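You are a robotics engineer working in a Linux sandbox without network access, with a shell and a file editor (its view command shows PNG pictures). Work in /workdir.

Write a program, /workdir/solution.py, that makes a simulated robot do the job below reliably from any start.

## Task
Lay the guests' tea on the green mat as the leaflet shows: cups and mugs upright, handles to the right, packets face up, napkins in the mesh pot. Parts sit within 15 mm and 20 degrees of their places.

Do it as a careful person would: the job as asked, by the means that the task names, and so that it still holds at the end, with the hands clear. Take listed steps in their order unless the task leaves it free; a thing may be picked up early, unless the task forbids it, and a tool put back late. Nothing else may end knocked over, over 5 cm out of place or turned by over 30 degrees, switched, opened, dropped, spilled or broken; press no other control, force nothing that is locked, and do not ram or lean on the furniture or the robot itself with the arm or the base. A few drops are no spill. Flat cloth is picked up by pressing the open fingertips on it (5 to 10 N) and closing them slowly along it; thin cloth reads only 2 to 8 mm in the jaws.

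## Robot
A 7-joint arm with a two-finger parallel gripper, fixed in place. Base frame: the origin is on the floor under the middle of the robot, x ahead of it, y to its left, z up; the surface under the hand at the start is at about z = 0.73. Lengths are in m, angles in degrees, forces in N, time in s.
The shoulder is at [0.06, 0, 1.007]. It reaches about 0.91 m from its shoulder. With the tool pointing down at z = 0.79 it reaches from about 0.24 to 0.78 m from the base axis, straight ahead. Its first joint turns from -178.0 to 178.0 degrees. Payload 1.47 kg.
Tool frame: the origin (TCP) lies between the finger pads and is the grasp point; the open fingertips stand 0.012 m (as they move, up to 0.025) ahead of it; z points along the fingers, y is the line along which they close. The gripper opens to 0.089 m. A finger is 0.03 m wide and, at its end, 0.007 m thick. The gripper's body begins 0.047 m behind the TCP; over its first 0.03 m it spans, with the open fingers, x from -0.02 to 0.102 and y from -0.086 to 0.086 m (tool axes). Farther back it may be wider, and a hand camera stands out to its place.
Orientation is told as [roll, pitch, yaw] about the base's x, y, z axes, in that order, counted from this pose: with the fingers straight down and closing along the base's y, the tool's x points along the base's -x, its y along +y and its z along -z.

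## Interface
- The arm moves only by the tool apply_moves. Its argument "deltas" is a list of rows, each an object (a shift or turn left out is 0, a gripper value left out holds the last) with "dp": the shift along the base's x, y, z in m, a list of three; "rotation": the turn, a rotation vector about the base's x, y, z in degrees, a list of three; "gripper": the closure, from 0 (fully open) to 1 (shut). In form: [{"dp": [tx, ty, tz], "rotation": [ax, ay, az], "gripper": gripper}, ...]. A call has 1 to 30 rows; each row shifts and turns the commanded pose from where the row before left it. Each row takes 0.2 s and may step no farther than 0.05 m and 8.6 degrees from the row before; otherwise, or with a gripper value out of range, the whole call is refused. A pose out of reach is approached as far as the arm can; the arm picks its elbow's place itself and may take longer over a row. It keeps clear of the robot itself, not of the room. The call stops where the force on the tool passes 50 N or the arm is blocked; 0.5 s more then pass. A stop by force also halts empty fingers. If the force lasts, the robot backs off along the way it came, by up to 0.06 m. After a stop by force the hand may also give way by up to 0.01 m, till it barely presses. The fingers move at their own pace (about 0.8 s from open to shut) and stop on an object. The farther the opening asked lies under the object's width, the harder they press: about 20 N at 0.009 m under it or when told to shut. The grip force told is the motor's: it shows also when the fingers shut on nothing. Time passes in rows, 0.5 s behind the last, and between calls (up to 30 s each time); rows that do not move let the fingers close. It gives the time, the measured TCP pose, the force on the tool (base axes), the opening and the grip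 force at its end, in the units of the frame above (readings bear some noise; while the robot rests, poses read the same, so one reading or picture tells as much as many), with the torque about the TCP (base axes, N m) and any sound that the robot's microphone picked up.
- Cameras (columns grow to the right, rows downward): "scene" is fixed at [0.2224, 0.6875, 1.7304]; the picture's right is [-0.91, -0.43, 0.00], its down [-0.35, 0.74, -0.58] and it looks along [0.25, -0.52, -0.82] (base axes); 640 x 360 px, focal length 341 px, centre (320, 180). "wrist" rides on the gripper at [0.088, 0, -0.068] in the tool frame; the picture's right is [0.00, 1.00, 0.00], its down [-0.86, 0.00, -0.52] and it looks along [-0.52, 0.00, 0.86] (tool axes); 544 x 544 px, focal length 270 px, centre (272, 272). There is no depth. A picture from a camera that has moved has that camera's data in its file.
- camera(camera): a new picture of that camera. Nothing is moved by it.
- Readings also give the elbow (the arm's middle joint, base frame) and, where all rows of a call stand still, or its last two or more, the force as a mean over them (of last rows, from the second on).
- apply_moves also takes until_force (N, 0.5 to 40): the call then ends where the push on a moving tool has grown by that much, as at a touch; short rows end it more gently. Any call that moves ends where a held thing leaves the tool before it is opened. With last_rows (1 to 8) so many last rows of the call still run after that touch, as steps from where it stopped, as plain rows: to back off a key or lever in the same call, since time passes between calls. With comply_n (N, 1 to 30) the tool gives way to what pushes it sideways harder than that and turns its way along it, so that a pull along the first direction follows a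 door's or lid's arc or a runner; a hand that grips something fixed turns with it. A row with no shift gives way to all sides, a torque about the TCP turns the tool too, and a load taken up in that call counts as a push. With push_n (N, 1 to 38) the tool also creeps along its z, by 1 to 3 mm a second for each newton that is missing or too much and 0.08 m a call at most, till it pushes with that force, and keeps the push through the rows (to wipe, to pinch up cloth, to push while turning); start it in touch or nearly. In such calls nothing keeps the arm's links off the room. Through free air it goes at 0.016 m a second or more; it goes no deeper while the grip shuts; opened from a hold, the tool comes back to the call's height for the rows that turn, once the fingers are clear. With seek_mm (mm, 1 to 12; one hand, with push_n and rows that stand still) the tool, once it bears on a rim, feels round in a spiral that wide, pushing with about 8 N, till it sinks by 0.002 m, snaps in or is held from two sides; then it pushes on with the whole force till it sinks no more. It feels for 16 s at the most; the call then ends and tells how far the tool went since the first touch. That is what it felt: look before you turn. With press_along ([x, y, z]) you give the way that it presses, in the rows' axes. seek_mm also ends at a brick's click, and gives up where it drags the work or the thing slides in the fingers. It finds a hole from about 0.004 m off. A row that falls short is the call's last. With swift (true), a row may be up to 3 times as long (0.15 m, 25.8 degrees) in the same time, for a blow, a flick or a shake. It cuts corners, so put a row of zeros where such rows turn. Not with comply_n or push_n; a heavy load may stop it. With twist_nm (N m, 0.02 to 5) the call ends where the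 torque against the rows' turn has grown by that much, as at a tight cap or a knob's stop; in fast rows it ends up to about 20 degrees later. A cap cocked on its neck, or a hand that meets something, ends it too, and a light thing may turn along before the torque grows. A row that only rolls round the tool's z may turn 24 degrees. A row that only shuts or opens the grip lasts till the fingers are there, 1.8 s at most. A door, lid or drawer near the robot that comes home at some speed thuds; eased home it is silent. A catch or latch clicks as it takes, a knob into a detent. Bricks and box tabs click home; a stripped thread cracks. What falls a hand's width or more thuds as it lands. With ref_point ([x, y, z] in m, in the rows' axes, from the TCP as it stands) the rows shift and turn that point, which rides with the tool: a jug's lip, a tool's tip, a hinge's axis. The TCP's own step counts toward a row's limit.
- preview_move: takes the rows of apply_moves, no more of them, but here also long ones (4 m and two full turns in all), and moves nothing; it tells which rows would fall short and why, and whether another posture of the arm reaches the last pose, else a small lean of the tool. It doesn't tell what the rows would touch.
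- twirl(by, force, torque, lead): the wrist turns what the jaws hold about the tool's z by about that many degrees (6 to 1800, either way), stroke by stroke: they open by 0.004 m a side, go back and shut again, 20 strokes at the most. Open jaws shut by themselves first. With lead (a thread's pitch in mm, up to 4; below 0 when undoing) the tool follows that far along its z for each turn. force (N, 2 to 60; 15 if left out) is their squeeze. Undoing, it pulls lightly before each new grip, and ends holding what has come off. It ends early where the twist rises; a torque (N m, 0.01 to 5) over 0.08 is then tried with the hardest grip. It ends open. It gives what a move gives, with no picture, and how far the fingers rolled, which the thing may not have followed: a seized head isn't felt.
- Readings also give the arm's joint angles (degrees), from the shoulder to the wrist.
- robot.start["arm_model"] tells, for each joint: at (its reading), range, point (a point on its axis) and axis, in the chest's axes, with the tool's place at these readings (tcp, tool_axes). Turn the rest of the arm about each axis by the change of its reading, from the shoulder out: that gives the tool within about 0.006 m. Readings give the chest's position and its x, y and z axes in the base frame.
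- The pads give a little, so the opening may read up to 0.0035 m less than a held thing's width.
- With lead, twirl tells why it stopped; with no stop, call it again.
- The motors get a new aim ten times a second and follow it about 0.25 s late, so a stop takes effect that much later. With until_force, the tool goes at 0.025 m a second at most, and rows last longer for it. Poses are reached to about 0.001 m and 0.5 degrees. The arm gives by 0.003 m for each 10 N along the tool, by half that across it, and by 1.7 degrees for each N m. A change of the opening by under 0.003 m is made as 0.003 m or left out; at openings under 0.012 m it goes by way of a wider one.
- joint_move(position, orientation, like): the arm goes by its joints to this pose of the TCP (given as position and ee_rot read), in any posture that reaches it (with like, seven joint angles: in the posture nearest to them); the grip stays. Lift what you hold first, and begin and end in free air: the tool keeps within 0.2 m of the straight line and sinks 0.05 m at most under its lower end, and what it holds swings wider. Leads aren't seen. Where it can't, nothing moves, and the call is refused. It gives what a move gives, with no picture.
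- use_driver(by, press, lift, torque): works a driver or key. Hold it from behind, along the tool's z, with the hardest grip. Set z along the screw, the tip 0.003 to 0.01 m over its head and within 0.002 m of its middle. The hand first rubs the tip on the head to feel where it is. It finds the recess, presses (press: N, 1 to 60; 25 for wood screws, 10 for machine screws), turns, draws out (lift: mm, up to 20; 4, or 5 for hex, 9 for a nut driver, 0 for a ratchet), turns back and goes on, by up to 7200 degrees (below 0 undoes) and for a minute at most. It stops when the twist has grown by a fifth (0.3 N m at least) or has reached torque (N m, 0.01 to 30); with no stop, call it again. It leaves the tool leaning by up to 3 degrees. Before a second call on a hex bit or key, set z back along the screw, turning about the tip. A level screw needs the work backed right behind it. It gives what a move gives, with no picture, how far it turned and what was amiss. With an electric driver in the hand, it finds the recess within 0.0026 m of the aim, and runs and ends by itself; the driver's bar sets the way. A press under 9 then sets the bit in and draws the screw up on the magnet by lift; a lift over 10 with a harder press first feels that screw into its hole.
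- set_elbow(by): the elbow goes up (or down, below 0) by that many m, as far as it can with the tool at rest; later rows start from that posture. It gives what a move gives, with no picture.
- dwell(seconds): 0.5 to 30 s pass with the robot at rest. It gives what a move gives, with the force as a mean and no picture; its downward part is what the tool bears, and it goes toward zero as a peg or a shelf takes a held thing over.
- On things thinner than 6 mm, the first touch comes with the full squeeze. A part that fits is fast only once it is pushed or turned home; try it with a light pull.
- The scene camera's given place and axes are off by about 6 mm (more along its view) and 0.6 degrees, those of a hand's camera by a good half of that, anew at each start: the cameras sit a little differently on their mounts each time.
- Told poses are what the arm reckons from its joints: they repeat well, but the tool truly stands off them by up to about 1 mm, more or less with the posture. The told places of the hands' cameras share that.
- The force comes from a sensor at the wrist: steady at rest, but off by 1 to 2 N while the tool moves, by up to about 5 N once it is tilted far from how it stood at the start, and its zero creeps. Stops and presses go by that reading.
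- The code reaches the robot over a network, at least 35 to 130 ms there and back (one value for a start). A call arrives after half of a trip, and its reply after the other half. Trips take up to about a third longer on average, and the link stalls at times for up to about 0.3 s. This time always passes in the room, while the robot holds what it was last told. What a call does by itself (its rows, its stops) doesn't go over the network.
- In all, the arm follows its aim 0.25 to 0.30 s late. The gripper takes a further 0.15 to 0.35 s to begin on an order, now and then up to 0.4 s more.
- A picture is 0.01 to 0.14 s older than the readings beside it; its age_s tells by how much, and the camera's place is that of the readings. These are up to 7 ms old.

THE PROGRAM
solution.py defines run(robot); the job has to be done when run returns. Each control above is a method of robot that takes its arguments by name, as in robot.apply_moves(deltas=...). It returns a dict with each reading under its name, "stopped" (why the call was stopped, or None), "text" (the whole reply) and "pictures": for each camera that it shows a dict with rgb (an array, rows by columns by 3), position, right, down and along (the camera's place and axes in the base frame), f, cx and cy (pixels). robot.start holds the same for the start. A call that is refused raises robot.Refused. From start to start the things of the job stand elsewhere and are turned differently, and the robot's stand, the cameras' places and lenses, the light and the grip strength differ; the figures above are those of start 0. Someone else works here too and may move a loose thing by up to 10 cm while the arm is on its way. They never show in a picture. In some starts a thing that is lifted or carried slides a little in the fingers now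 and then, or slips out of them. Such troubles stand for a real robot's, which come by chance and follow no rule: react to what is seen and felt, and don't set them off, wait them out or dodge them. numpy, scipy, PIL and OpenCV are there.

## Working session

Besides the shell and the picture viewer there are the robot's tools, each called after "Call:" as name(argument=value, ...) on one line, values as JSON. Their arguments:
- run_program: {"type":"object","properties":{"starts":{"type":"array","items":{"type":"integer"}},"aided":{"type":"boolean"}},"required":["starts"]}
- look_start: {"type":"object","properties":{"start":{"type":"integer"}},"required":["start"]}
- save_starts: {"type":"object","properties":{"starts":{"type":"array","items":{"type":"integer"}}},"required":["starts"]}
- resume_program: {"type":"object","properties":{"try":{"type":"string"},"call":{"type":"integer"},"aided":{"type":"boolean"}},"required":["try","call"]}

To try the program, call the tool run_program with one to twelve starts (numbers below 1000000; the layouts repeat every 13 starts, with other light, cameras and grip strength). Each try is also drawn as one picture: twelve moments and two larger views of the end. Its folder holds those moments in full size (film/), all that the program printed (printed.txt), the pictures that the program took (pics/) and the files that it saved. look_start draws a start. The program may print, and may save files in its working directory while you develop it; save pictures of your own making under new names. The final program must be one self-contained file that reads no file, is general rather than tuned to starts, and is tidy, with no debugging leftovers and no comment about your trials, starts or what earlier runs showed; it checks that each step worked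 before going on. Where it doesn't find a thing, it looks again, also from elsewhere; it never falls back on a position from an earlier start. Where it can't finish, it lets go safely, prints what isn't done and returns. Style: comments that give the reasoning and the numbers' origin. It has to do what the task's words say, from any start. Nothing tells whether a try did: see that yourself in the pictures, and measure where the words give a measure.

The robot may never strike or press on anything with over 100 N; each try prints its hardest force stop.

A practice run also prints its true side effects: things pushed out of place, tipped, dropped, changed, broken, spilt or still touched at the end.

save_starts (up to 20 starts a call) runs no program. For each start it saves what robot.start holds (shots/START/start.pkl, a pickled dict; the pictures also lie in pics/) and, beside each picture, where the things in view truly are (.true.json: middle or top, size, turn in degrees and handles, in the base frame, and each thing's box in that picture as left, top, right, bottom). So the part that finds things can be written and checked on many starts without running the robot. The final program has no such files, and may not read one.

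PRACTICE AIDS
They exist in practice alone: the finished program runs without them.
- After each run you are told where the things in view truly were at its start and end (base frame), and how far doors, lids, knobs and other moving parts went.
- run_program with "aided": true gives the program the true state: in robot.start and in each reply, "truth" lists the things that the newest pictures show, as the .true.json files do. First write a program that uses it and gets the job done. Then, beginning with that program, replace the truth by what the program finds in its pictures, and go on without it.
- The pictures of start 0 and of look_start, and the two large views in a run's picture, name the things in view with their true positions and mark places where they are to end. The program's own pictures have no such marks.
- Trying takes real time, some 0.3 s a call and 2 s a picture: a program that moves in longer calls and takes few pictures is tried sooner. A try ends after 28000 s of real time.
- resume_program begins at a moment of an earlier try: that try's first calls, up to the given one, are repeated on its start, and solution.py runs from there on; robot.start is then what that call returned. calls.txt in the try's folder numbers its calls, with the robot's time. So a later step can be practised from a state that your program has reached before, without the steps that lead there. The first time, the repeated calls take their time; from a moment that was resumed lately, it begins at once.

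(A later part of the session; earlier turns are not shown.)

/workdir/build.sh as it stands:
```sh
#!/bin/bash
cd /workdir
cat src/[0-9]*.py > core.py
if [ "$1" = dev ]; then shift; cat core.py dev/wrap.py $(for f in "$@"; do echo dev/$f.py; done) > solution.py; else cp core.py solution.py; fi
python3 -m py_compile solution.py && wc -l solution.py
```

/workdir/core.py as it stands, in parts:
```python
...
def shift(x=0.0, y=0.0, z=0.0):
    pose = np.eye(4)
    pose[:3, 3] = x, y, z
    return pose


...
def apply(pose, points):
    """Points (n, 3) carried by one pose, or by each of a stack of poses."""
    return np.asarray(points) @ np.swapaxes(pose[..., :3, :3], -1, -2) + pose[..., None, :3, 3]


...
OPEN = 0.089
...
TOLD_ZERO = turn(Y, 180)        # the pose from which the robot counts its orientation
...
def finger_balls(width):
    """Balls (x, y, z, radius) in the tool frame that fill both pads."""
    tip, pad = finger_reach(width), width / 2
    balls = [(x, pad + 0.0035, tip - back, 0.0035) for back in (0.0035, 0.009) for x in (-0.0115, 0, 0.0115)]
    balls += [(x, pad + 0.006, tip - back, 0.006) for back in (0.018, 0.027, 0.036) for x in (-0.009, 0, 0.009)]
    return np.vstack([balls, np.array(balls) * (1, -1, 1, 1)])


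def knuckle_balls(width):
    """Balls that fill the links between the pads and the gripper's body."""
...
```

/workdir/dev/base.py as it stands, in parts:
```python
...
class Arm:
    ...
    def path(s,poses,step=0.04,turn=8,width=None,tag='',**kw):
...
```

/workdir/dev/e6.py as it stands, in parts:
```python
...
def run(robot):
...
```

```bash
cd /workdir && cat src/1_geometry.py src/2_arm.py
```

```text
"""Lays the guests' tea on the green mat, in the order of the leaflet's steps:
packets, mugs, saucers, cups, spoons, mesh pot, napkins.

The scene camera finds the mat roughly. The hand camera is then calibrated on the mat's
printed lines and finds every part by fitting its outline. Each move is planned against a
model of the hand, the parts, the leaflet and the wall. A part is looked at before it is
gripped and after it is put down, and is taken again if it is not where it belongs.

Lengths are in m and angles in degrees. Poses are 4 x 4 matrices in the base frame. The
mat's frame has x pointing away from the guests and y to their left.
"""
import itertools

import cv2
import numpy as np
from scipy import ndimage, optimize
from scipy.spatial.transform import Rotation

X, Y, Z = np.eye(3)


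class Mishap(Exception):
    """A move did not work as planned; the caller looks again and retries."""


# ---------------------------------------------------------------------------- geometry

def shift(x=0.0, y=0.0, z=0.0):
    pose = np.eye(4)
    pose[:3, 3] = x, y, z
    return pose


def turn(axis, angle):
    pose = np.eye(4)
    pose[:3, :3] = cv2.Rodrigues(np.radians(angle) * np.asarray(axis, float))[0]
    return pose


def nudge(values):
    """The pose change made of three shifts and a rotation vector."""
    return shift(*values[:3]) @ turn(values[3:6], 1.0)


def inverse(pose):
    return np.linalg.inv(pose)


def apply(pose, points):
    """Points (n, 3) carried by one pose, or by each of a stack of poses."""
    return np.asarray(points) @ np.swapaxes(pose[..., :3, :3], -1, -2) + pose[..., None, :3, 3]


def norm(vectors):
    return np.linalg.norm(vectors, axis=-1)


def unit(vectors):
    return vectors / (norm(vectors)[..., None] + 1e-12)


def wrap(angle):
    return (angle + 180.0) % 360.0 - 180.0


def bearing(vector):
    return np.degrees(np.arctan2(vector[..., 1], vector[..., 0]))


def angle_between(pose, other):
    cosine = (np.trace(pose[:3, :3].T @ other[:3, :3]) - 1) / 2
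    return np.degrees(np.arccos(np.clip(cosine, -1, 1)))


def apart(pose, other):
    """The distance between two poses as seen from above."""
    return norm(pose[:2, 3] - other[:2, 3])


def circle(radius, z=0.0, count=48):
    angles = np.linspace(0, 2 * np.pi, count, endpoint=False)
    return np.column_stack([radius * np.cos(angles), radius * np.sin(angles), np.full(count, z)])


def polygon(corners, spacing):
    """Points along a closed polygon, and the direction of the side that each lies on."""
    corners = np.asarray(corners, float)
    points, tangents = [], []
    for start, end in zip(corners, np.roll(corners, -1, axis=0)):
        count = max(1, int(norm(end - start) / spacing))
        points += [start + (end - start) * (k + 0.5) / count for k in range(count)]
        tangents += [unit(end - start)] * count
    return np.array(points), np.array(tangents)


def rectangle(half_x, half_y, z=0.0):
    return np.array([[half_x, half_y, z], [-half_x, half_y, z],
                     [-half_x, -half_y, z], [half_x, -half_y, z]])


class Solid:
    """A box (three half sizes) or a cylinder along z (radius and half height)."""

    def __init__(self, pose, *half):
        self.pose, self.half = pose, np.array(half)
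        self.reach = norm(self.half)

    def moved(self, pose):
        return Solid(pose @ self.pose, *self.half)

    def distance(self, points):
        """Signed distance of the points from the surface, below zero inside."""
        local = np.abs((points - self.pose[:3, 3]) @ self.pose[:3, :3])
        if len(self.half) == 2:
            local = np.stack([np.hypot(local[..., 0], local[..., 1]), local[..., 2]], axis=-1)
        over = local - self.half
        return norm(np.maximum(over, 0)) + np.minimum(over.max(axis=-1), 0)

    def hides(self, eye, points):
        """Which of the points the solid hides from the eye."""
        start = (eye - self.pose[:3, 3]) @ self.pose[:3, :3]
        ray = (points - eye) @ self.pose[:3, :3] + 1e-12
        flat = slice(0, 3) if len(self.half) == 3 else slice(2, 3)
        half = self.half if len(self.half) == 3 else self.half[1:]
        ends = np.stack([(-half - start[flat]) / ray[..., flat], (half - start[flat]) / ray[..., flat]])
        enter, leave = ends.min(axis=0).max(axis=-1), ends.max(axis=0).min(axis=-1)
        if len(self.half) == 2:
            square = (ray[..., :2] ** 2).sum(axis=-1)
            middle = -(ray[..., :2] @ start[:2]) / square
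            spread = middle ** 2 - (start[:2] @ start[:2] - self.half[0] ** 2) / square
            spread = np.where(spread > 0, np.sqrt(np.abs(spread)), -1.0)
            enter, leave = np.maximum(enter, middle - spread), np.minimum(leave, middle + spread)
        return (enter < leave) & (enter < 1) & (leave > 0)


# ---------------------------------------------------------------------------- the arm

OPEN = 0.089
DOWN = turn(X, 180)             # fingers down, with the camera's side of the hand toward +x
TOLD_ZERO = turn(Y, 180)        # the pose from which the robot counts its orientation
CAMERA_PLACE = np.array([0.088, 0.0, -0.068])


def finger_swing(width):
    """The angle (rad) of the 55 mm links that carry the fingers, as seen in the pictures."""
    return np.arcsin((width / 2 - 0.009) / 0.055)


def finger_reach(width):
    """How far the fingertips stand ahead of the TCP: 12 mm when open, 25 mm when shut."""
    return 0.055 * np.cos(finger_swing(width)) - 0.030


def hand_at(point, yaw=0.0, tilt=0.0, roll=0.0):
    """A tool pose whose camera side faces yaw. A tilt above zero raises the camera side."""
    return shift(*point) @ turn(Z, yaw) @ DOWN @ turn(Y, tilt) @ turn(X, roll)


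def finger_balls(width):
    """Balls (x, y, z, radius) in the tool frame that fill both pads."""
    tip, pad = finger_reach(width), width / 2
    balls = [(x, pad + 0.0035, tip - back, 0.0035) for back in (0.0035, 0.009) for x in (-0.0115, 0, 0.0115)]
    balls += [(x, pad + 0.006, tip - back, 0.006) for back in (0.018, 0.027, 0.036) for x in (-0.009, 0, 0.009)]
    return np.vstack([balls, np.array(balls) * (1, -1, 1, 1)])


def knuckle_balls(width):
    """Balls that fill the links between the pads and the gripper's body."""
    tip, pad = finger_reach(width), width / 2
    balls = [(x, pad + out, tip - back, 0.008)
             for out, back in ((0.009, 0.046), (0.017, 0.054), (0.026, 0.061)) for x in (-0.005, 0.005)]
    root = np.array([0, 0.035, -0.091])
    bend = root + turn(X, np.degrees(finger_swing(OPEN) - finger_swing(width)))[:3, :3] @ (0, 0.044, 0.019)
    pivot = np.array([0, pad + 0.026, tip - 0.061])
    balls += [(*point, 0.007) for point in (bend, (bend + pivot) / 2, (2 * bend + root) / 3)]
    return np.vstack([balls, np.array(balls) * (1, -1, 1, 1)])


# The gripper's body, the flange, the camera on its strut and the plug opposite it.
BODY_BALLS = np.array(
    [(x, y, -0.058, 0.011) for x in (-0.017, 0, 0.017) for y in np.linspace(-0.04, 0.04, 5)]
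    + [(0, y, -0.085, 0.034) for y in (-0.02, 0, 0.02)] + [(0, y, -0.122, 0.039) for y in (-0.015, 0.015)]
    + [(0, 0, z, 0.043) for z in (-0.155, -0.185, -0.215)] + [(0, 0, -0.255, 0.052)]
    + [(0.094, 0, -0.080, 0.022), (0.062, 0, -0.105, 0.014), (-0.045, 0, -0.102, 0.022)])


class Kinematics:
    """The arm's model from robot.start, solved for many poses at once."""

    def __init__(self, start):
        model = start["arm_model"]
        chest = np.eye(4)
        chest[:3, :3], chest[:3, 3] = np.transpose(start["chest axes"]), start["chest position"]
        self.zero = np.array(model["at"])
        # 6 degrees in reserve, since the arm's own choice of elbow differs a little from ours.
        self.low, self.high = np.transpose(model["range"]) + np.array([[6.0], [-6.0]])
        self.points = apply(chest, model["point"])
        self.axes = unit(np.array(model["axis"]) @ chest[:3, :3].T)
        self.tool = np.eye(4)
        self.tool[:3, :3], self.tool[:3, 3] = np.transpose(model["tool_axes"]), model["tcp"]
        self.tool = chest @ self.tool
        self.shoulder = self.points[1]

    def forward(self, joints):
        """The tool's poses, with a point on each joint's axis and that axis."""
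        chain = np.tile(np.eye(4), (len(joints), 1, 1))
        points, axes = [], []
        for point, axis, angle in zip(self.points, self.axes, np.radians(joints - self.zero).T):
            points.append(chain[:, :3, :3] @ point + chain[:, :3, 3])
            axes.append(chain[:, :3, :3] @ axis)
            link = np.tile(np.eye(4), (len(joints), 1, 1))
            link[:, :3, :3] = Rotation.from_rotvec(angle[:, None] * axis).as_matrix()
            link[:, :3, 3] = point - link[:, :3, :3] @ point
            chain = chain @ link
        return chain @ self.tool, np.stack(points, axis=1), np.stack(axes, axis=1)

    def refine(self, poses, joints, rounds):
        """Damped least squares that draws the elbow upright. Gives the joints and which hit."""
        for _ in range(rounds):
            tools, points, axes = self.forward(joints)
            twist = Rotation.from_matrix(poses[:, :3, :3] @ np.swapaxes(tools[:, :3, :3], 1, 2)).as_rotvec()
            error = np.hstack([poses[:, :3, 3] - tools[:, :3, 3], 0.25 * twist])
            rates = np.concatenate([np.cross(axes, tools[:, None, :3, 3] - points), 0.25 * axes], axis=2)
            pull = np.zeros_like(joints)
            pull[:, 2] = -0.1 * np.radians(joints[:, 2])
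            rest = error - np.einsum("nji,nj->ni", rates, pull)
            solved = np.linalg.solve(np.swapaxes(rates, 1, 2) @ rates + 1e-4 * np.eye(6), rest[..., None])
            step = np.degrees(pull + (rates @ solved)[..., 0])
            step *= np.minimum(1, 20 / (np.abs(step).max(axis=1, keepdims=True) + 1e-9))
            joints = np.clip(joints + step, self.low, self.high)
        return joints, norm(error) < 0.001

    def solve(self, poses):
        """Joints in the plain posture: the elbow up, the arm swung toward the wrist."""
        joints = np.tile([0.0, 0, 0, 100, 0, 78, 0], (len(poses), 1))
        joints[:, 0] = bearing(poses[:, :3, 3] - 0.2 * poses[:, :3, 2] - self.shoulder)
        joints[:, 6] = wrap(joints[:, 0] - yaw_of(poses))
        joints, hit = self.refine(poses, np.clip(joints, self.low, self.high), 22)
        # A nearly straight elbow is slow and soft, and a forearm rolled far over is a dead end.
        return joints, hit & (joints[:, 3] > 27) & (np.abs(joints[:, 4]) < 115)

    def follow(self, poses, joints):
        """Joints along a path from the given ones on, or None where the arm cannot follow."""
        track = [np.array([joints], float)]
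        for pose in poses:
            joints, hit = self.refine(pose[None], track[-1], 4)
            if not hit[0]:
                joints, hit = self.refine(pose[None], joints, 8)
            if not hit[0] or np.abs(joints - track[-1]).max() > 35:
                return None
            track.append(joints)
        return np.vstack(track[1:])

    def wrist_balls(self, joints):
        """Balls (n, m, 4) that fill the wrist's housing and the forearm."""
        _, points, axes = self.forward(joints)
        wrist = points[:, 5]
        centres = [wrist + 0.035 * axes[:, 5], wrist - 0.035 * axes[:, 5]]
        centres += [wrist - back * axes[:, 4] for back in (0.0, 0.06, 0.12, 0.18, 0.24)]
        radii = np.tile([[0.05]] * 2 + [[0.06]] * 5, (len(joints), 1, 1))
        return np.concatenate([np.stack(centres, axis=1), radii], axis=2)


def yaw_of(poses):
    """Where the camera side of a tool pose faces, once its lean is taken out."""
    return np.degrees(np.arctan2(poses[..., 1, 0] + poses[..., 0, 1], poses[..., 0, 0] - poses[..., 1, 1]))


def blend(start, end, spin=None):
    """Poses from start to end, at most 15 mm and 6 degrees apart; spin is the turn about z."""
    yaws = yaw_of(start), yaw_of(end)
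    spin = wrap(yaws[1] - yaws[0]) if spin is None else spin
    leans = [Rotation.from_matrix((turn(Z, -yaw) @ pose @ DOWN)[:3, :3]).as_rotvec(degrees=True)
             for yaw, pose in zip(yaws, (start, end))]
    way = end[:3, 3] - start[:3, 3]
    count = int(max(norm(way) / 0.015, (abs(spin) + norm(leans[1] - leans[0])) / 6)) + 1
    return [shift(*(start[:3, 3] + part * way)) @ turn(Z, yaws[0] + part * spin)
            @ turn(leans[0] + part * (leans[1] - leans[0]), 1.0) @ DOWN
            for part in np.arange(1, count + 1) / count]


class Arm:
    """Sends moves, and keeps the commanded pose, from which the robot counts its rows."""

    def __init__(self, robot):
        self.robot = robot
        self.kinematics = Kinematics(robot.start)
        self._read(robot.start)
        self.aim = self.pose

    def _read(self, reply):
        self.pose = shift(*reply["position"])
        self.pose[:3, :3] = Rotation.from_euler("xyz", reply["ee_rot"], degrees=True).as_matrix()
        self.pose = self.pose @ TOLD_ZERO
        self.joints = np.array(reply["joint angles"])
        self.width, self.squeeze = reply["grip_width"], reply["grasp_force"]
        if reply["stopped"]:
            self.aim = self.pose
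        return reply["stopped"]

    def follow(self, poses, touch=None):
        """Goes through the poses, one row each. With touch (N) it ends at a contact.

        Returns why the robot stopped, or None.
        """
        options = {} if touch is None else {"until_force": touch}
        for first in range(0, len(poses), 30):
            rows = []
            for pose in poses[first:first + 30]:
                rotation = Rotation.from_matrix(pose[:3, :3] @ self.aim[:3, :3].T).as_rotvec(degrees=True)
                rows.append({"dp": (pose[:3, 3] - self.aim[:3, 3]).tolist(), "rotation": rotation.tolist()})
                self.aim = pose
            stopped = self._read(self.robot.apply_moves(deltas=rows, **options))
            if stopped:
                return stopped
        # Poses are reached to about 1 mm and 0.5 degrees, so far more means that it fell short.
        if norm(self.pose[:3, 3] - self.aim[:3, 3]) > 0.006 or angle_between(self.pose, self.aim) > 3:
            self.aim = self.pose
            return "it fell short"
        return None

    def go(self, pose, touch=None):
        return self.follow(blend(self.aim, pose), touch)

    def grip(self, width):
        closure = float(np.clip(1 - width / OPEN, 0, 1))
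        self._read(self.robot.apply_moves(deltas=[{"gripper": closure}]))

    def change_posture(self, pose):
        """Goes to the pose by the joints, into the plain posture. Only for free air."""
        joints, _ = self.kinematics.solve(pose[None])
        angles = Rotation.from_matrix((pose @ inverse(TOLD_ZERO))[:3, :3]).as_euler("xyz", degrees=True)
        self._read(self.robot.joint_move(position=pose[:3, 3].tolist(), orientation=angles.tolist(),
                                         like=joints[0].tolist()))
        self.aim = self.pose
```

```bash
cd /workdir && cat dev/wrap.py dev/vis0.py dev/e6.py dev/show.py dev/l.sh
```

```text
# ======== dev wrapper
import pickle as _pk, time as _time, traceback as _tb
_L=open('log.txt','w')
def say(*a): print(*a,file=_L,flush=True)
class Rec:
    def __init__(s,robot): s._r=robot; s.start=robot.start; s.Refused=robot.Refused; s.n=0; s.calls=0; s.last=robot.start; s.truth=robot.start.get('truth'); s.tag=''; _pk.dump(robot.start,open('start.pkl','wb'))
    def __getattr__(s,name):
        def f(**kw):
            s.calls+=1
            r=getattr(s._r,name)(**kw)
            if r.get('truth'): s.truth=r['truth']
            if name=='camera':
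                P=dict(r['pictures'][kw['camera']]); P['rgb']=cv2.imencode('.png',P['rgb'])[1]
                _pk.dump(dict(P,reading={k:v for k,v in s.last.items() if k not in('pictures','text','truth')},truth=s.truth,call=s.calls,tag=s.tag),open('p%03d.pkl'%s.n,'wb')); say('  #%d pic %d %s'%(s.calls,s.n,s.tag)); s.n+=1
            elif 'position' in r:
                s.last=r; d=kw.get('deltas',[])
                say('  #%d %s n%d%s t%.0f p%s F%s w%.4f/%.0f q%s %s'%(s.calls,name[:5],len(d),' g' if d and 'gripper' in d[0] else ' u' if 'until_force' in kw else '',r['t'],r['position'],r['wrist_force'],r['grip_width'],r['grasp_force'],np.round(r['joint angles']).astype(int).tolist(),(r['stopped'] or '')[:110]),{k:v for k,v in r.items() if 'sound' in k or 'hear' in k} or '')
            return r
        return f
def find_mat_rough(P,z=0.734):
    res=0.005
    xs=np.arange(-0.7,1.2,res); ys=np.arange(-1.1,1.1,res)
    u,v=np.meshgrid(xs,ys,indexing='ij')
    X=np.stack([u,v,z+0*u],-1)-P['position']
    d=X@np.array(P['along']); d=np.where(d>0.01,d,np.nan)
    x=np.nan_to_num(X@np.array(P['right'])/d*P['f']+P['cx']-.5,nan=-9); y=np.nan_to_num(X@np.array(P['down'])/d*P['f']+P['cy']-.5,nan=-9)
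    im=np.log(cv2.remap(cv2.GaussianBlur(P['rgb'].astype('f4'),(0,0),0.8),x.astype('f4'),y.astype('f4'),cv2.INTER_LINEAR)+12)
    g=np.clip((im[...,1]-np.maximum(im[...,0],im[...,2])*0.5-0.5*im[...,0]-0.05)/0.15,0,1)*(im[...,1]>im[...,2])
    best=(-1e9,)
    k=np.arange(-60,61)*res; a,b=np.meshgrid(k,k,indexing='ij')
    for yaw in range(-180,180,3):
        c,s=np.cos(np.radians(yaw)),np.sin(np.radians(yaw)); U=abs(a*c+b*s); V=abs(-a*s+b*c); Us=a*c+b*s
        T=np.where((U<0.155)&(V<0.21),1.,np.where((U<0.18)&(V<0.235),-1,0)); T[(abs(Us-0.082)<0.061)&(V<0.107)]=-1
        r=cv2.filter2D(g.astype('f4'),-1,(T/(T>0).sum()).astype('f4')); i=np.unravel_index(r.argmax(),r.shape)
        if r[i]>best[0]: best=(r[i],xs[i[0]],ys[i[1]],yaw)
    return best
def find_mat_rough(P,z=0.734):
    res=0.005
    xs=np.arange(-0.7,1.2,res); ys=np.arange(-1.1,1.1,res)
    u,v=np.meshgrid(xs,ys,indexing='ij')
    X=np.stack([u,v,z+0*u],-1)-P['position']
    d=X@np.array(P['along']); d=np.where(d>0.01,d,np.nan)
    x=np.nan_to_num(X@np.array(P['right'])/d*P['f']+P['cx']-.5,nan=-9); y=np.nan_to_num(X@np.array(P['down'])/d*P['f']+P['cy']-.5,nan=-9)
    im=np.log(cv2.remap(cv2.GaussianBlur(P['rgb'].astype('f4'),(0,0),0.8),x.astype('f4'),y.astype('f4'),cv2.INTER_LINEAR)+12)
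    g=np.clip((im[...,1]-np.maximum(im[...,0],im[...,2])*0.5-0.5*im[...,0]-0.05)/0.15,0,1)*(im[...,1]>im[...,2])
    best=(-1e9,)
    k=np.arange(-60,61)*res; a,b=np.meshgrid(k,k,indexing='ij')
    for yaw in range(-180,180,3):
        c,s=np.cos(np.radians(yaw)),np.sin(np.radians(yaw)); U=abs(a*c+b*s); V=abs(-a*s+b*c); Us=a*c+b*s
        T=np.where((U<0.155)&(V<0.21),1.,np.where((U<0.18)&(V<0.235),-1,0)); T[(abs(Us-0.082)<0.061)&(V<0.107)]=-1
        r=cv2.filter2D(g.astype('f4'),-1,(T/(T>0).sum()).astype('f4')); i=np.unravel_index(r.argmax(),r.shape)
        if r[i]>best[0]: best=(r[i],xs[i[0]],ys[i[1]],yaw)
    return best
def run(robot):
    robot=Rec(robot); a=Arm(robot); K=a.kinematics
    _,x,y,yaw=find_mat_rough(robot.start['pictures']['scene']); M=shift(x,y,0.734)@turn(Z,yaw)
    a.go(shift(z=1.08-a.pose[2,3])@a.pose)
    a.change_posture(hand_at(M[:3,3]+(-0.03,0,0.33),yaw,16))
    def view(u,v,D,H,rays):
        T=apply(M,[[u,v,0]])[0]
        for ray in rays:
            h=yaw+H if H is not None else bearing(T-K.shoulder)
            R=hand_at((0,0,0),h,16+ray); d=hand_at((0,0,0),h,ray)[:3,2]
            P=shift(*(T-d*D/np.cos(np.radians(ray))**(1 if D>0.35 else 0)-R[:3,:3]@CAMERA_PLACE))@R
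            if K.solve(P[None])[1][0]: break
        say(u,v,ray,a.follow(blend(a.aim,P))); robot.tag='survey' if D>0.35 else 'calib'; robot.camera(camera='wrist')
    view(0,0,0.40,0,[0])
    view(-0.02,0,0.27,80,[-25]); view(-0.02,0,0.27,0,[0]); view(-0.02,0,0.27,-80,[25]); a.go(shift(z=0.12)@a.aim)
    for u,v in ((0,-0.36),(0.30,-0.36),(0.28,0),(0.30,0.40),(0,0.40)):
        view(u,v,0.40,None if u else 0,[0,10,20,30,40])
import sys,pickle,glob,numpy as np,cv2
# show.py rundir cols scale idx...   (idx may be run:idx)
d=sys.argv[1]; cols=int(sys.argv[2]); sc=float(sys.argv[3])
ims=[]
for i in sys.argv[4:] or range(len(glob.glob(d+'/p[0-9]*.pkl'))):
    dd=d
    if ':' in str(i): dd,i=i.split(':'); dd=glob.glob('/workdir/runs/%s*'%dd)[0]
    P=pickle.load(open(dd+'/p%03d.pkl'%int(i),'rb')); im=cv2.imdecode(P['rgb'],1)
    if im.shape[0]==544: im=im[:460][::-1,::-1]
    else: im=cv2.resize(im,(544,306)); im=np.vstack([im,np.zeros((154,544,3),np.uint8)])
    im=cv2.resize(np.ascontiguousarray(im),None,fx=sc,fy=sc,interpolation=cv2.INTER_AREA if sc<1 else cv2.INTER_CUBIC)
    im=np.clip(255*(im/255.)**0.8,0,255).astype(np.uint8)
    cv2.putText(im,'%s %s %s'%(dd.split('/')[-1][:3],i,P.get('tag','')),(4,14),0,0.45,(255,255,0),1); ims.append(im)
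while len(ims)%cols: ims.append(np.zeros_like(ims[0]))
cv2.imwrite('/workdir/view/s.png',np.vstack([np.hstack(ims[i:i+cols]) for i in range(0,len(ims),cols)])[:,:,::-1])
#!/bin/bash
# compact log of last run
d=${1:-$(ls -d /workdir/runs/* | tail -1)}
sed -E "s/ q \[[^]]*\]//; s/ M \[[^]]*\]//; s/\{'mean force[^}]*\}//; s/, /,/g" $d/log.txt | cut -c1-${2:-170}
```

```bash
cd /workdir && python3 dev/show.py runs/010_start19 3 0.9 0 1 2 3 4 5 6 7 8
```

```text
(no output)
```

View /workdir/view/s.png

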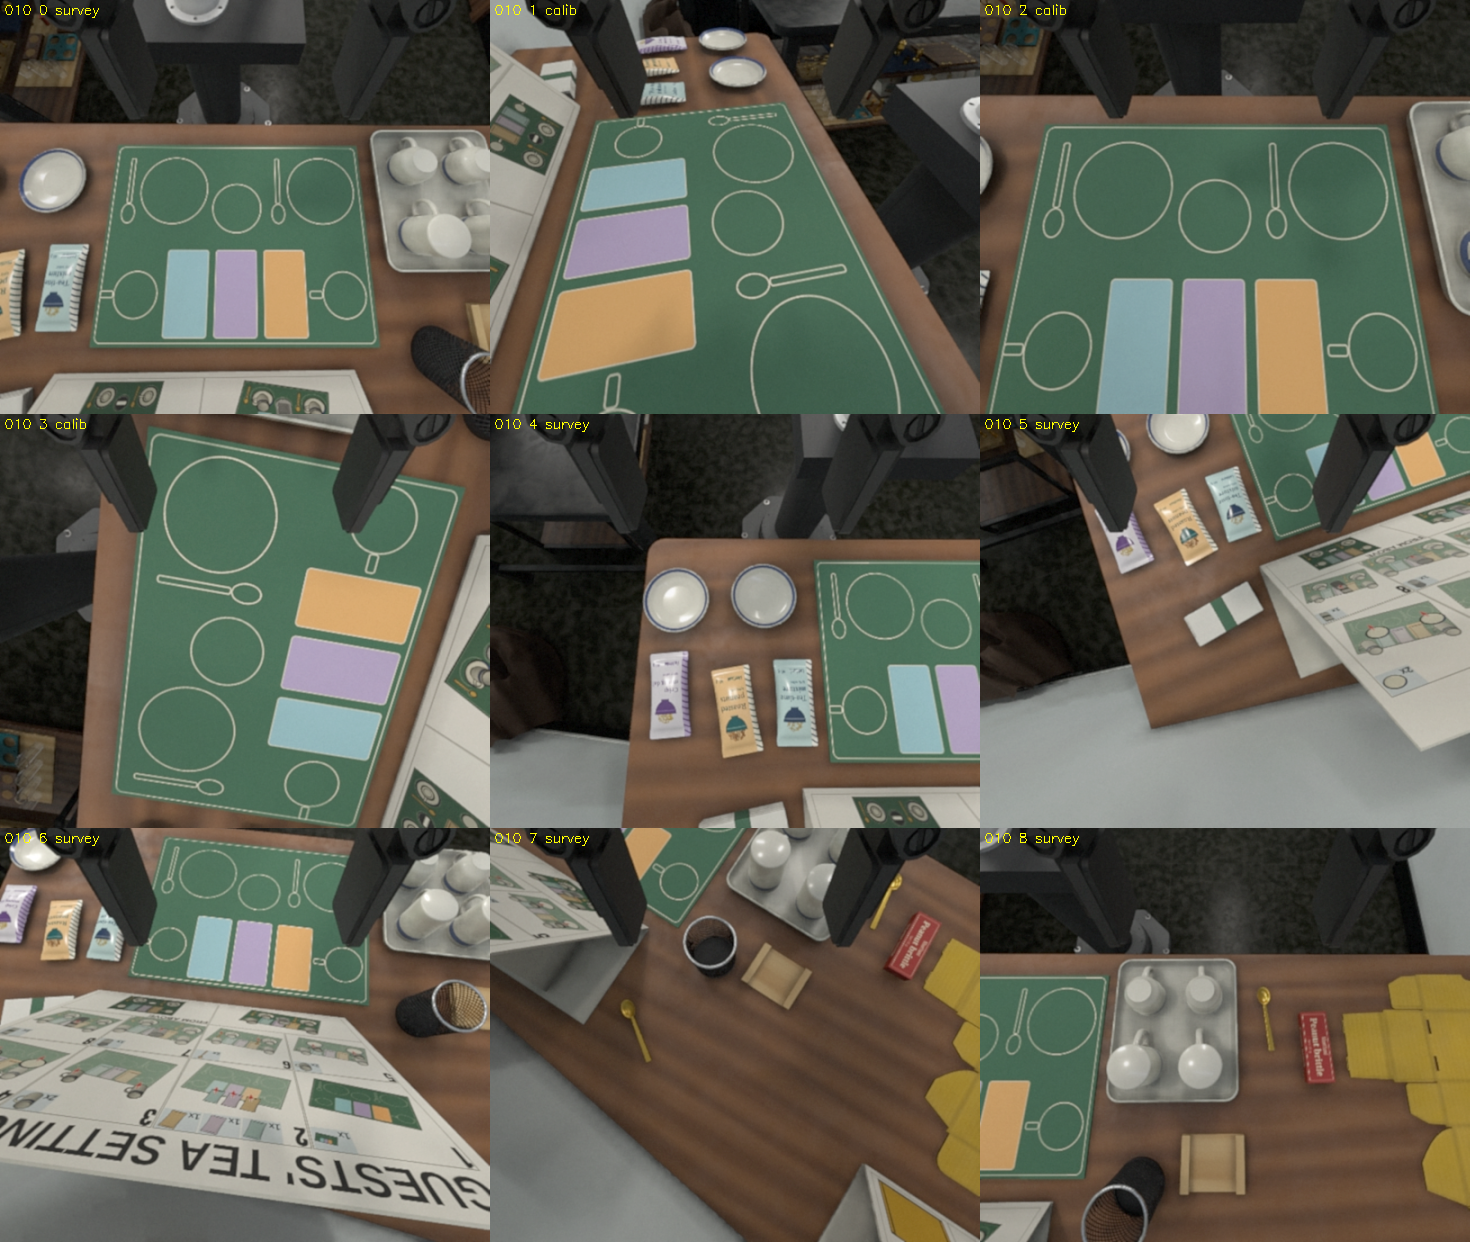

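```bash
cd /workdir && cat > dev/data.py <<'EOF'
import sys,glob,pickle,numpy as np,cv2
sys.path.insert(0,'/workdir')
def load(run,i):
    d=glob.glob('/workdir/runs/%s*'%run)[0] if not run.startswith('/') else run
    P=pickle.load(open(d+'/p%03d.pkl'%i,'rb')); P['rgb']=cv2.imdecode(P['rgb'],1); return P
def start(run):
    d=glob.glob('/workdir/runs/%s*'%run)[0] if not run.startswith('/') else run
    return pickle.load(open(d+'/start.pkl','rb'))
SURVEYS=sorted(glob.glob('/workdir/runs/01[01]_start*'),key=lambda d:int(d.split('start')[1]))
def grid(ims,cols,name='s'):
    h=max(i.shape[0] for i in ims); w=max(i.shape[1] for i in ims)
    ims=[np.pad(i if i.ndim==3 else np.dstack([i]*3),((0,h-i.shape[0]),(0,w-i.shape[1]),(0,0))) for i in ims]
    while len(ims)%cols: ims.append(np.zeros_like(ims[0]))
    cv2.imwrite('/workdir/view/%s.png'%name,np.vstack([np.hstack(ims[i:i+cols]) for i in range(0,len(ims),cols)])[:,:,::-1])
EOF
cat > /tmp/a.py <<'EOF'
import sys; sys.path.insert(0,'/workdir/dev')
from data import *
ims=[]
for d in SURVEYS[:12]:
    P=load(d,8); im=P['rgb'][::-1,::-1][200:430,90:330]
    ims.append(cv2.resize(np.ascontiguousarray(im),None,fx=1.6,fy=1.6,interpolation=cv2.INTER_CUBIC))
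grid(ims,4)
P=load(SURVEYS[0],8); print(P.keys()); print(P['truth'][:3]); print(start(SURVEYS[0])['arm_model'])
print([round(load(d,0)['f'],1) for d in SURVEYS],[load(d,0)['cx'] for d in SURVEYS])
EOF
python3 /tmp/a.py
```

```text
dict_keys(['position', 'right', 'down', 'along', 'f', 'cx', 'cy', 'age_s', 'rgb', 'reading', 'truth', 'call', 'tag'])
[{'name': 'banded saucer', 'centre': [0.387, -0.179, 0.74], 'size': [0.106, 0.103, 0.019], 'yaw': -131.0, 'tilt': 0, 'foot_top_z': [0.73, 0.749]}, {'name': 'banded cup', 'centre': [0.37, 0.491, 0.762], 'size': [0.08, 0.058, 0.055], 'yaw': -168.0, 'tilt': 180, 'foot_top_z': [0.734, 0.789]}, {'name': 'banded mug', 'centre': [0.476, 0.503, 0.77], 'size': [0.084, 0.058, 0.072], 'yaw': -168.0, 'tilt': 180, 'foot_top_z': [0.734, 0.806]}]
{'at': [70.4, -32.22, -35.16, 122.99, -17.95, 84.6, -138.6], 'range': [[-175.0, 175.0], [-116.0, 118.0], [-175.0, 175.0], [-3.0, 181.0], [-175.0, 175.0], [-95.0, 178.0], [-175.0, 175.0]], 'point': [[0.06, 0.0, 0.0], [0.06, 0.0, 0.0], [0.0076, -0.1472, 0.2479], [0.0482, -0.1231, 0.2708], [0.3251, 0.0889, 0.3116], [0.3251, 0.0889, 0.3116], [0.3821, 0.1391, 0.2145]], 'axis': [[0.0, 0.0, 1.0], [-0.942, 0.3355, 0.0], [-0.1789, -0.5023, 0.846], [-0.6068, 0.7332, 0.307], [0.747, 0.658, -0.095], [-0.661, 0.7504, 0.0002], [-0.0008, -0.0004, -1.0]], 'slides': [False, False, False, False, False, False, False], 'tcp': [0.382, 0.1391, 0.0647], 'tool_axes': [[-1.0, 0.0004, 0.0008], [0.0004, 1.0, -0.0004], [-0.0008, -0.0004, -1.0]]}
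[270.5, 270.5, 270.5, 270.5, 270.5, 270.5, 270.5, 270.5, 270.5, 270.5, 270.5, 270.5, 270.5] [272.0, 272.0, 272.0, 272.0, 272.0, 272.0, 272.0, 272.0, 272.0, 272.0, 272.0, 272.0, 272.0]
```

View /workdir/view/s.png

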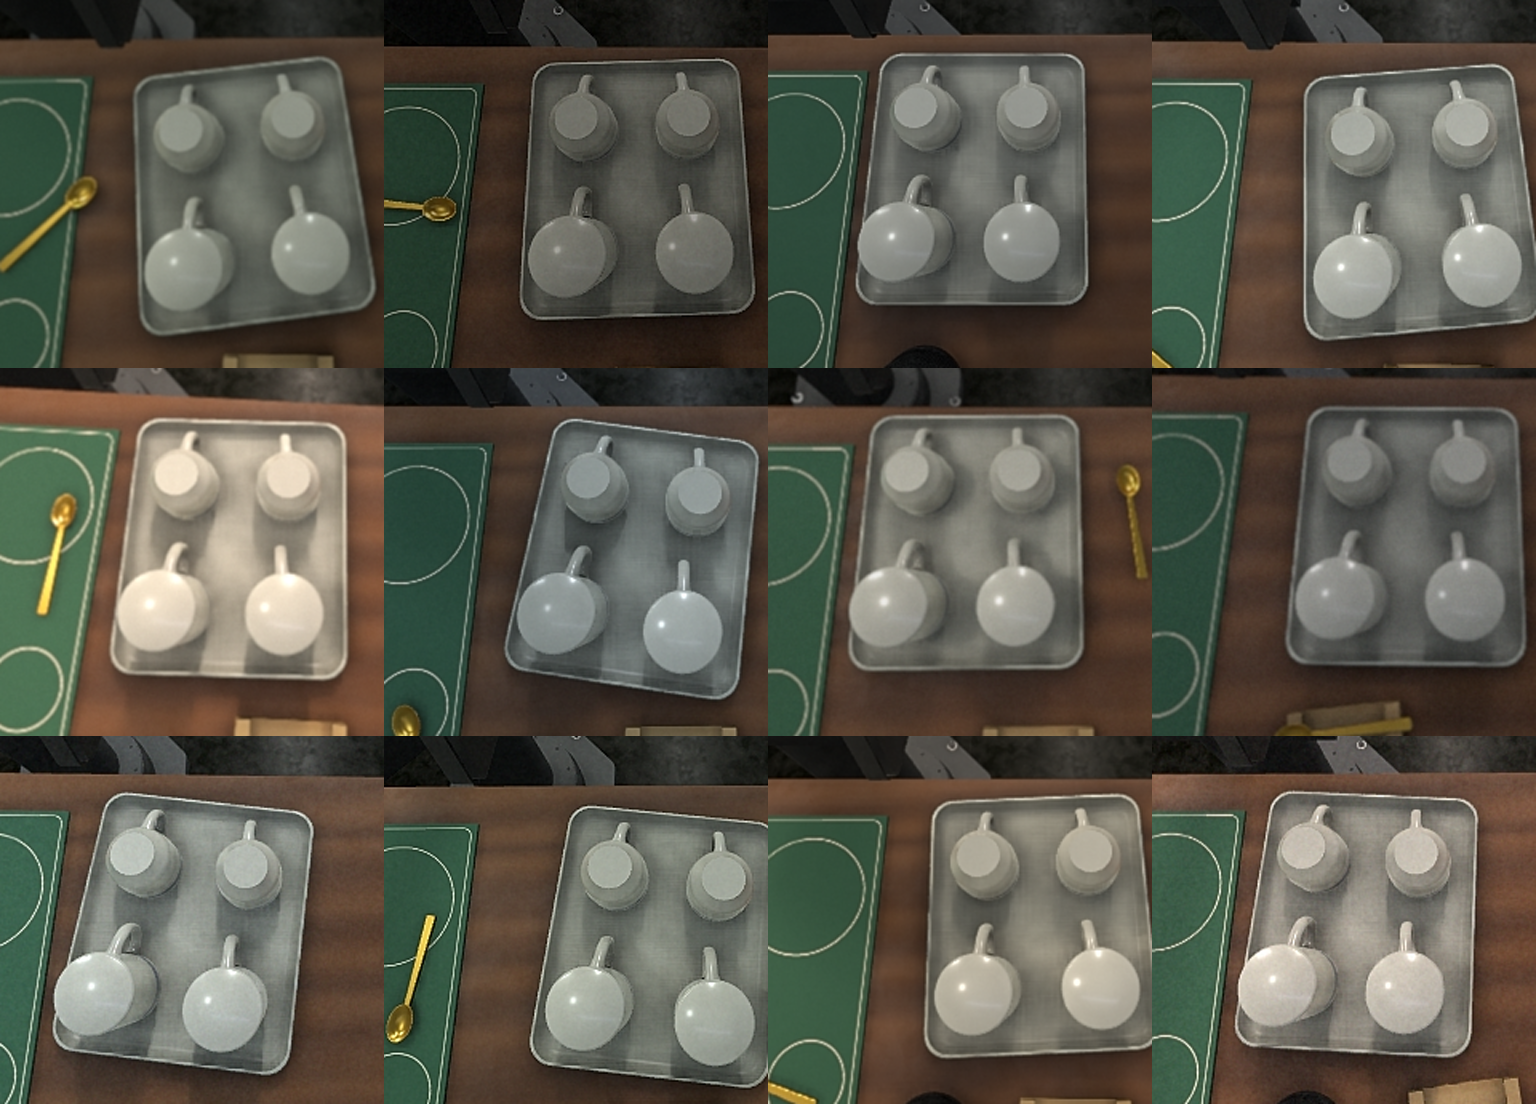

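```bash
cd /workdir && cat > src/3_pictures.py <<'EOF'

# ---------------------------------------------------------------------------- pictures

class Shot:
    """A picture in log colours, with the camera's pose and the pixels that the hand leaves free."""

    def __init__(self, picture, hand=None, width=OPEN):
        self.told = shift(*picture["position"])
        self.told[:3, :3] = np.column_stack([picture["right"], picture["down"], picture["along"]])
        self.pose = self.told
        self.focal, self.centre = picture["f"], np.array([picture["cx"], picture["cy"]]) - 0.5
        # The logarithm turns brightness and tint into offsets; 6 counts keep black from ringing.
        self.colours = np.log(cv2.GaussianBlur(picture["rgb"].astype(np.float32), (0, 0), 0.7) + 6)
        free = np.ones(self.colours.shape[:2], np.uint8)
        if hand is not None:
            balls = np.vstack([finger_balls(width), knuckle_balls(width)])
            corners = np.array(list(itertools.product((-1, 1), repeat=3)))
            for finger in (balls[balls[:, 1] > 0], balls[balls[:, 1] < 0]):
                points = (finger[:, None, :3] + (finger[:, None, 3:] + 0.0015) * corners).reshape(-1, 3)
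                cv2.fillConvexPoly(free, cv2.convexHull(self.pixels(apply(hand, points)).astype(np.int32)), 0)
            free[int(0.8 * len(free)):] = 0         # the gripper's body fills the lowest fifth
        self.colours[free == 0] = np.nan

    def correct(self, mounting, tint):
        self.pose, self.colours = self.told @ mounting, self.colours - tint.astype(np.float32)
        return self

    def pixels(self, points):
        local = (points - self.pose[:3, 3]) @ self.pose[:3, :3]
        return local[..., :2] * (self.focal / np.maximum(local[..., 2:], 0.005)) + self.centre

    def at(self, pixels):
        """The colours at pixels (n, m, 2), or NaN where they are not seen."""
        pixels = pixels.astype(np.float32)
        return np.concatenate([cv2.remap(self.colours, pixels[first:first + 30000], None, cv2.INTER_LINEAR,
                                         borderValue=(np.nan,) * 3) for first in range(0, len(pixels), 30000)])

    def sample(self, points):
        return self.at(self.pixels(points))
EOF
./build.sh && cat > /tmp/a.py <<'EOF'
import sys; sys.path.insert(0,'/workdir/dev')
from data import *
from core import *
def pose_of(r):
    p=shift(*r['position']); p[:3,:3]=Rotation.from_euler('xyz',r['ee_rot'],degrees=True).as_matrix(); return p@TOLD_ZERO
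ims=[]
import os
P=load(SURVEYS[0],3); s=Shot(P,pose_of(P['reading']),P['reading']['grip_width'])
def ov(rgb,s):
    im=np.clip(255*(rgb/255.)**0.6,0,255).astype(np.uint8); m=np.isnan(s.colours[...,0]).astype(np.uint8)
    e=m-cv2.erode(m,np.ones((3,3),np.uint8)); im[e>0]=(255,0,0); return im
ims.append(ov(P['rgb'],s))
fs=sorted(glob.glob('/workdir/runs/00[4567]*/*.pkl'))
seen=[]
for f in fs:
    P=pickle.load(open(f,'rb'))
    if 'w' not in P or P['rgb'].shape[0]!=544: continue
    if any(abs(P['w']-w)<0.008 for w in seen+[.089]): continue
    seen.append(P['w'])
    h=shift(*P['p']); h[:3,:3]=P['R']
    ims.append(ov(P['rgb'],Shot(P,h,P['w']))); print(f,P['w'])
grid(ims[:6],3)
EOF
python3 /tmp/a.py
```

```text
376 solution.py
/workdir/runs/004_start1/p03_fing.pkl 0.0568
/workdir/runs/004_start1/p04_fing.pkl 0.0368
/workdir/runs/004_start1/p05_fing.pkl 0.0168
/workdir/runs/004_start1/p06_fing.pkl 0.0
/workdir/runs/006_start1/p01_at.pkl 0.0748
/workdir/runs/006_start1/p10_top.pkl 0.0664
```

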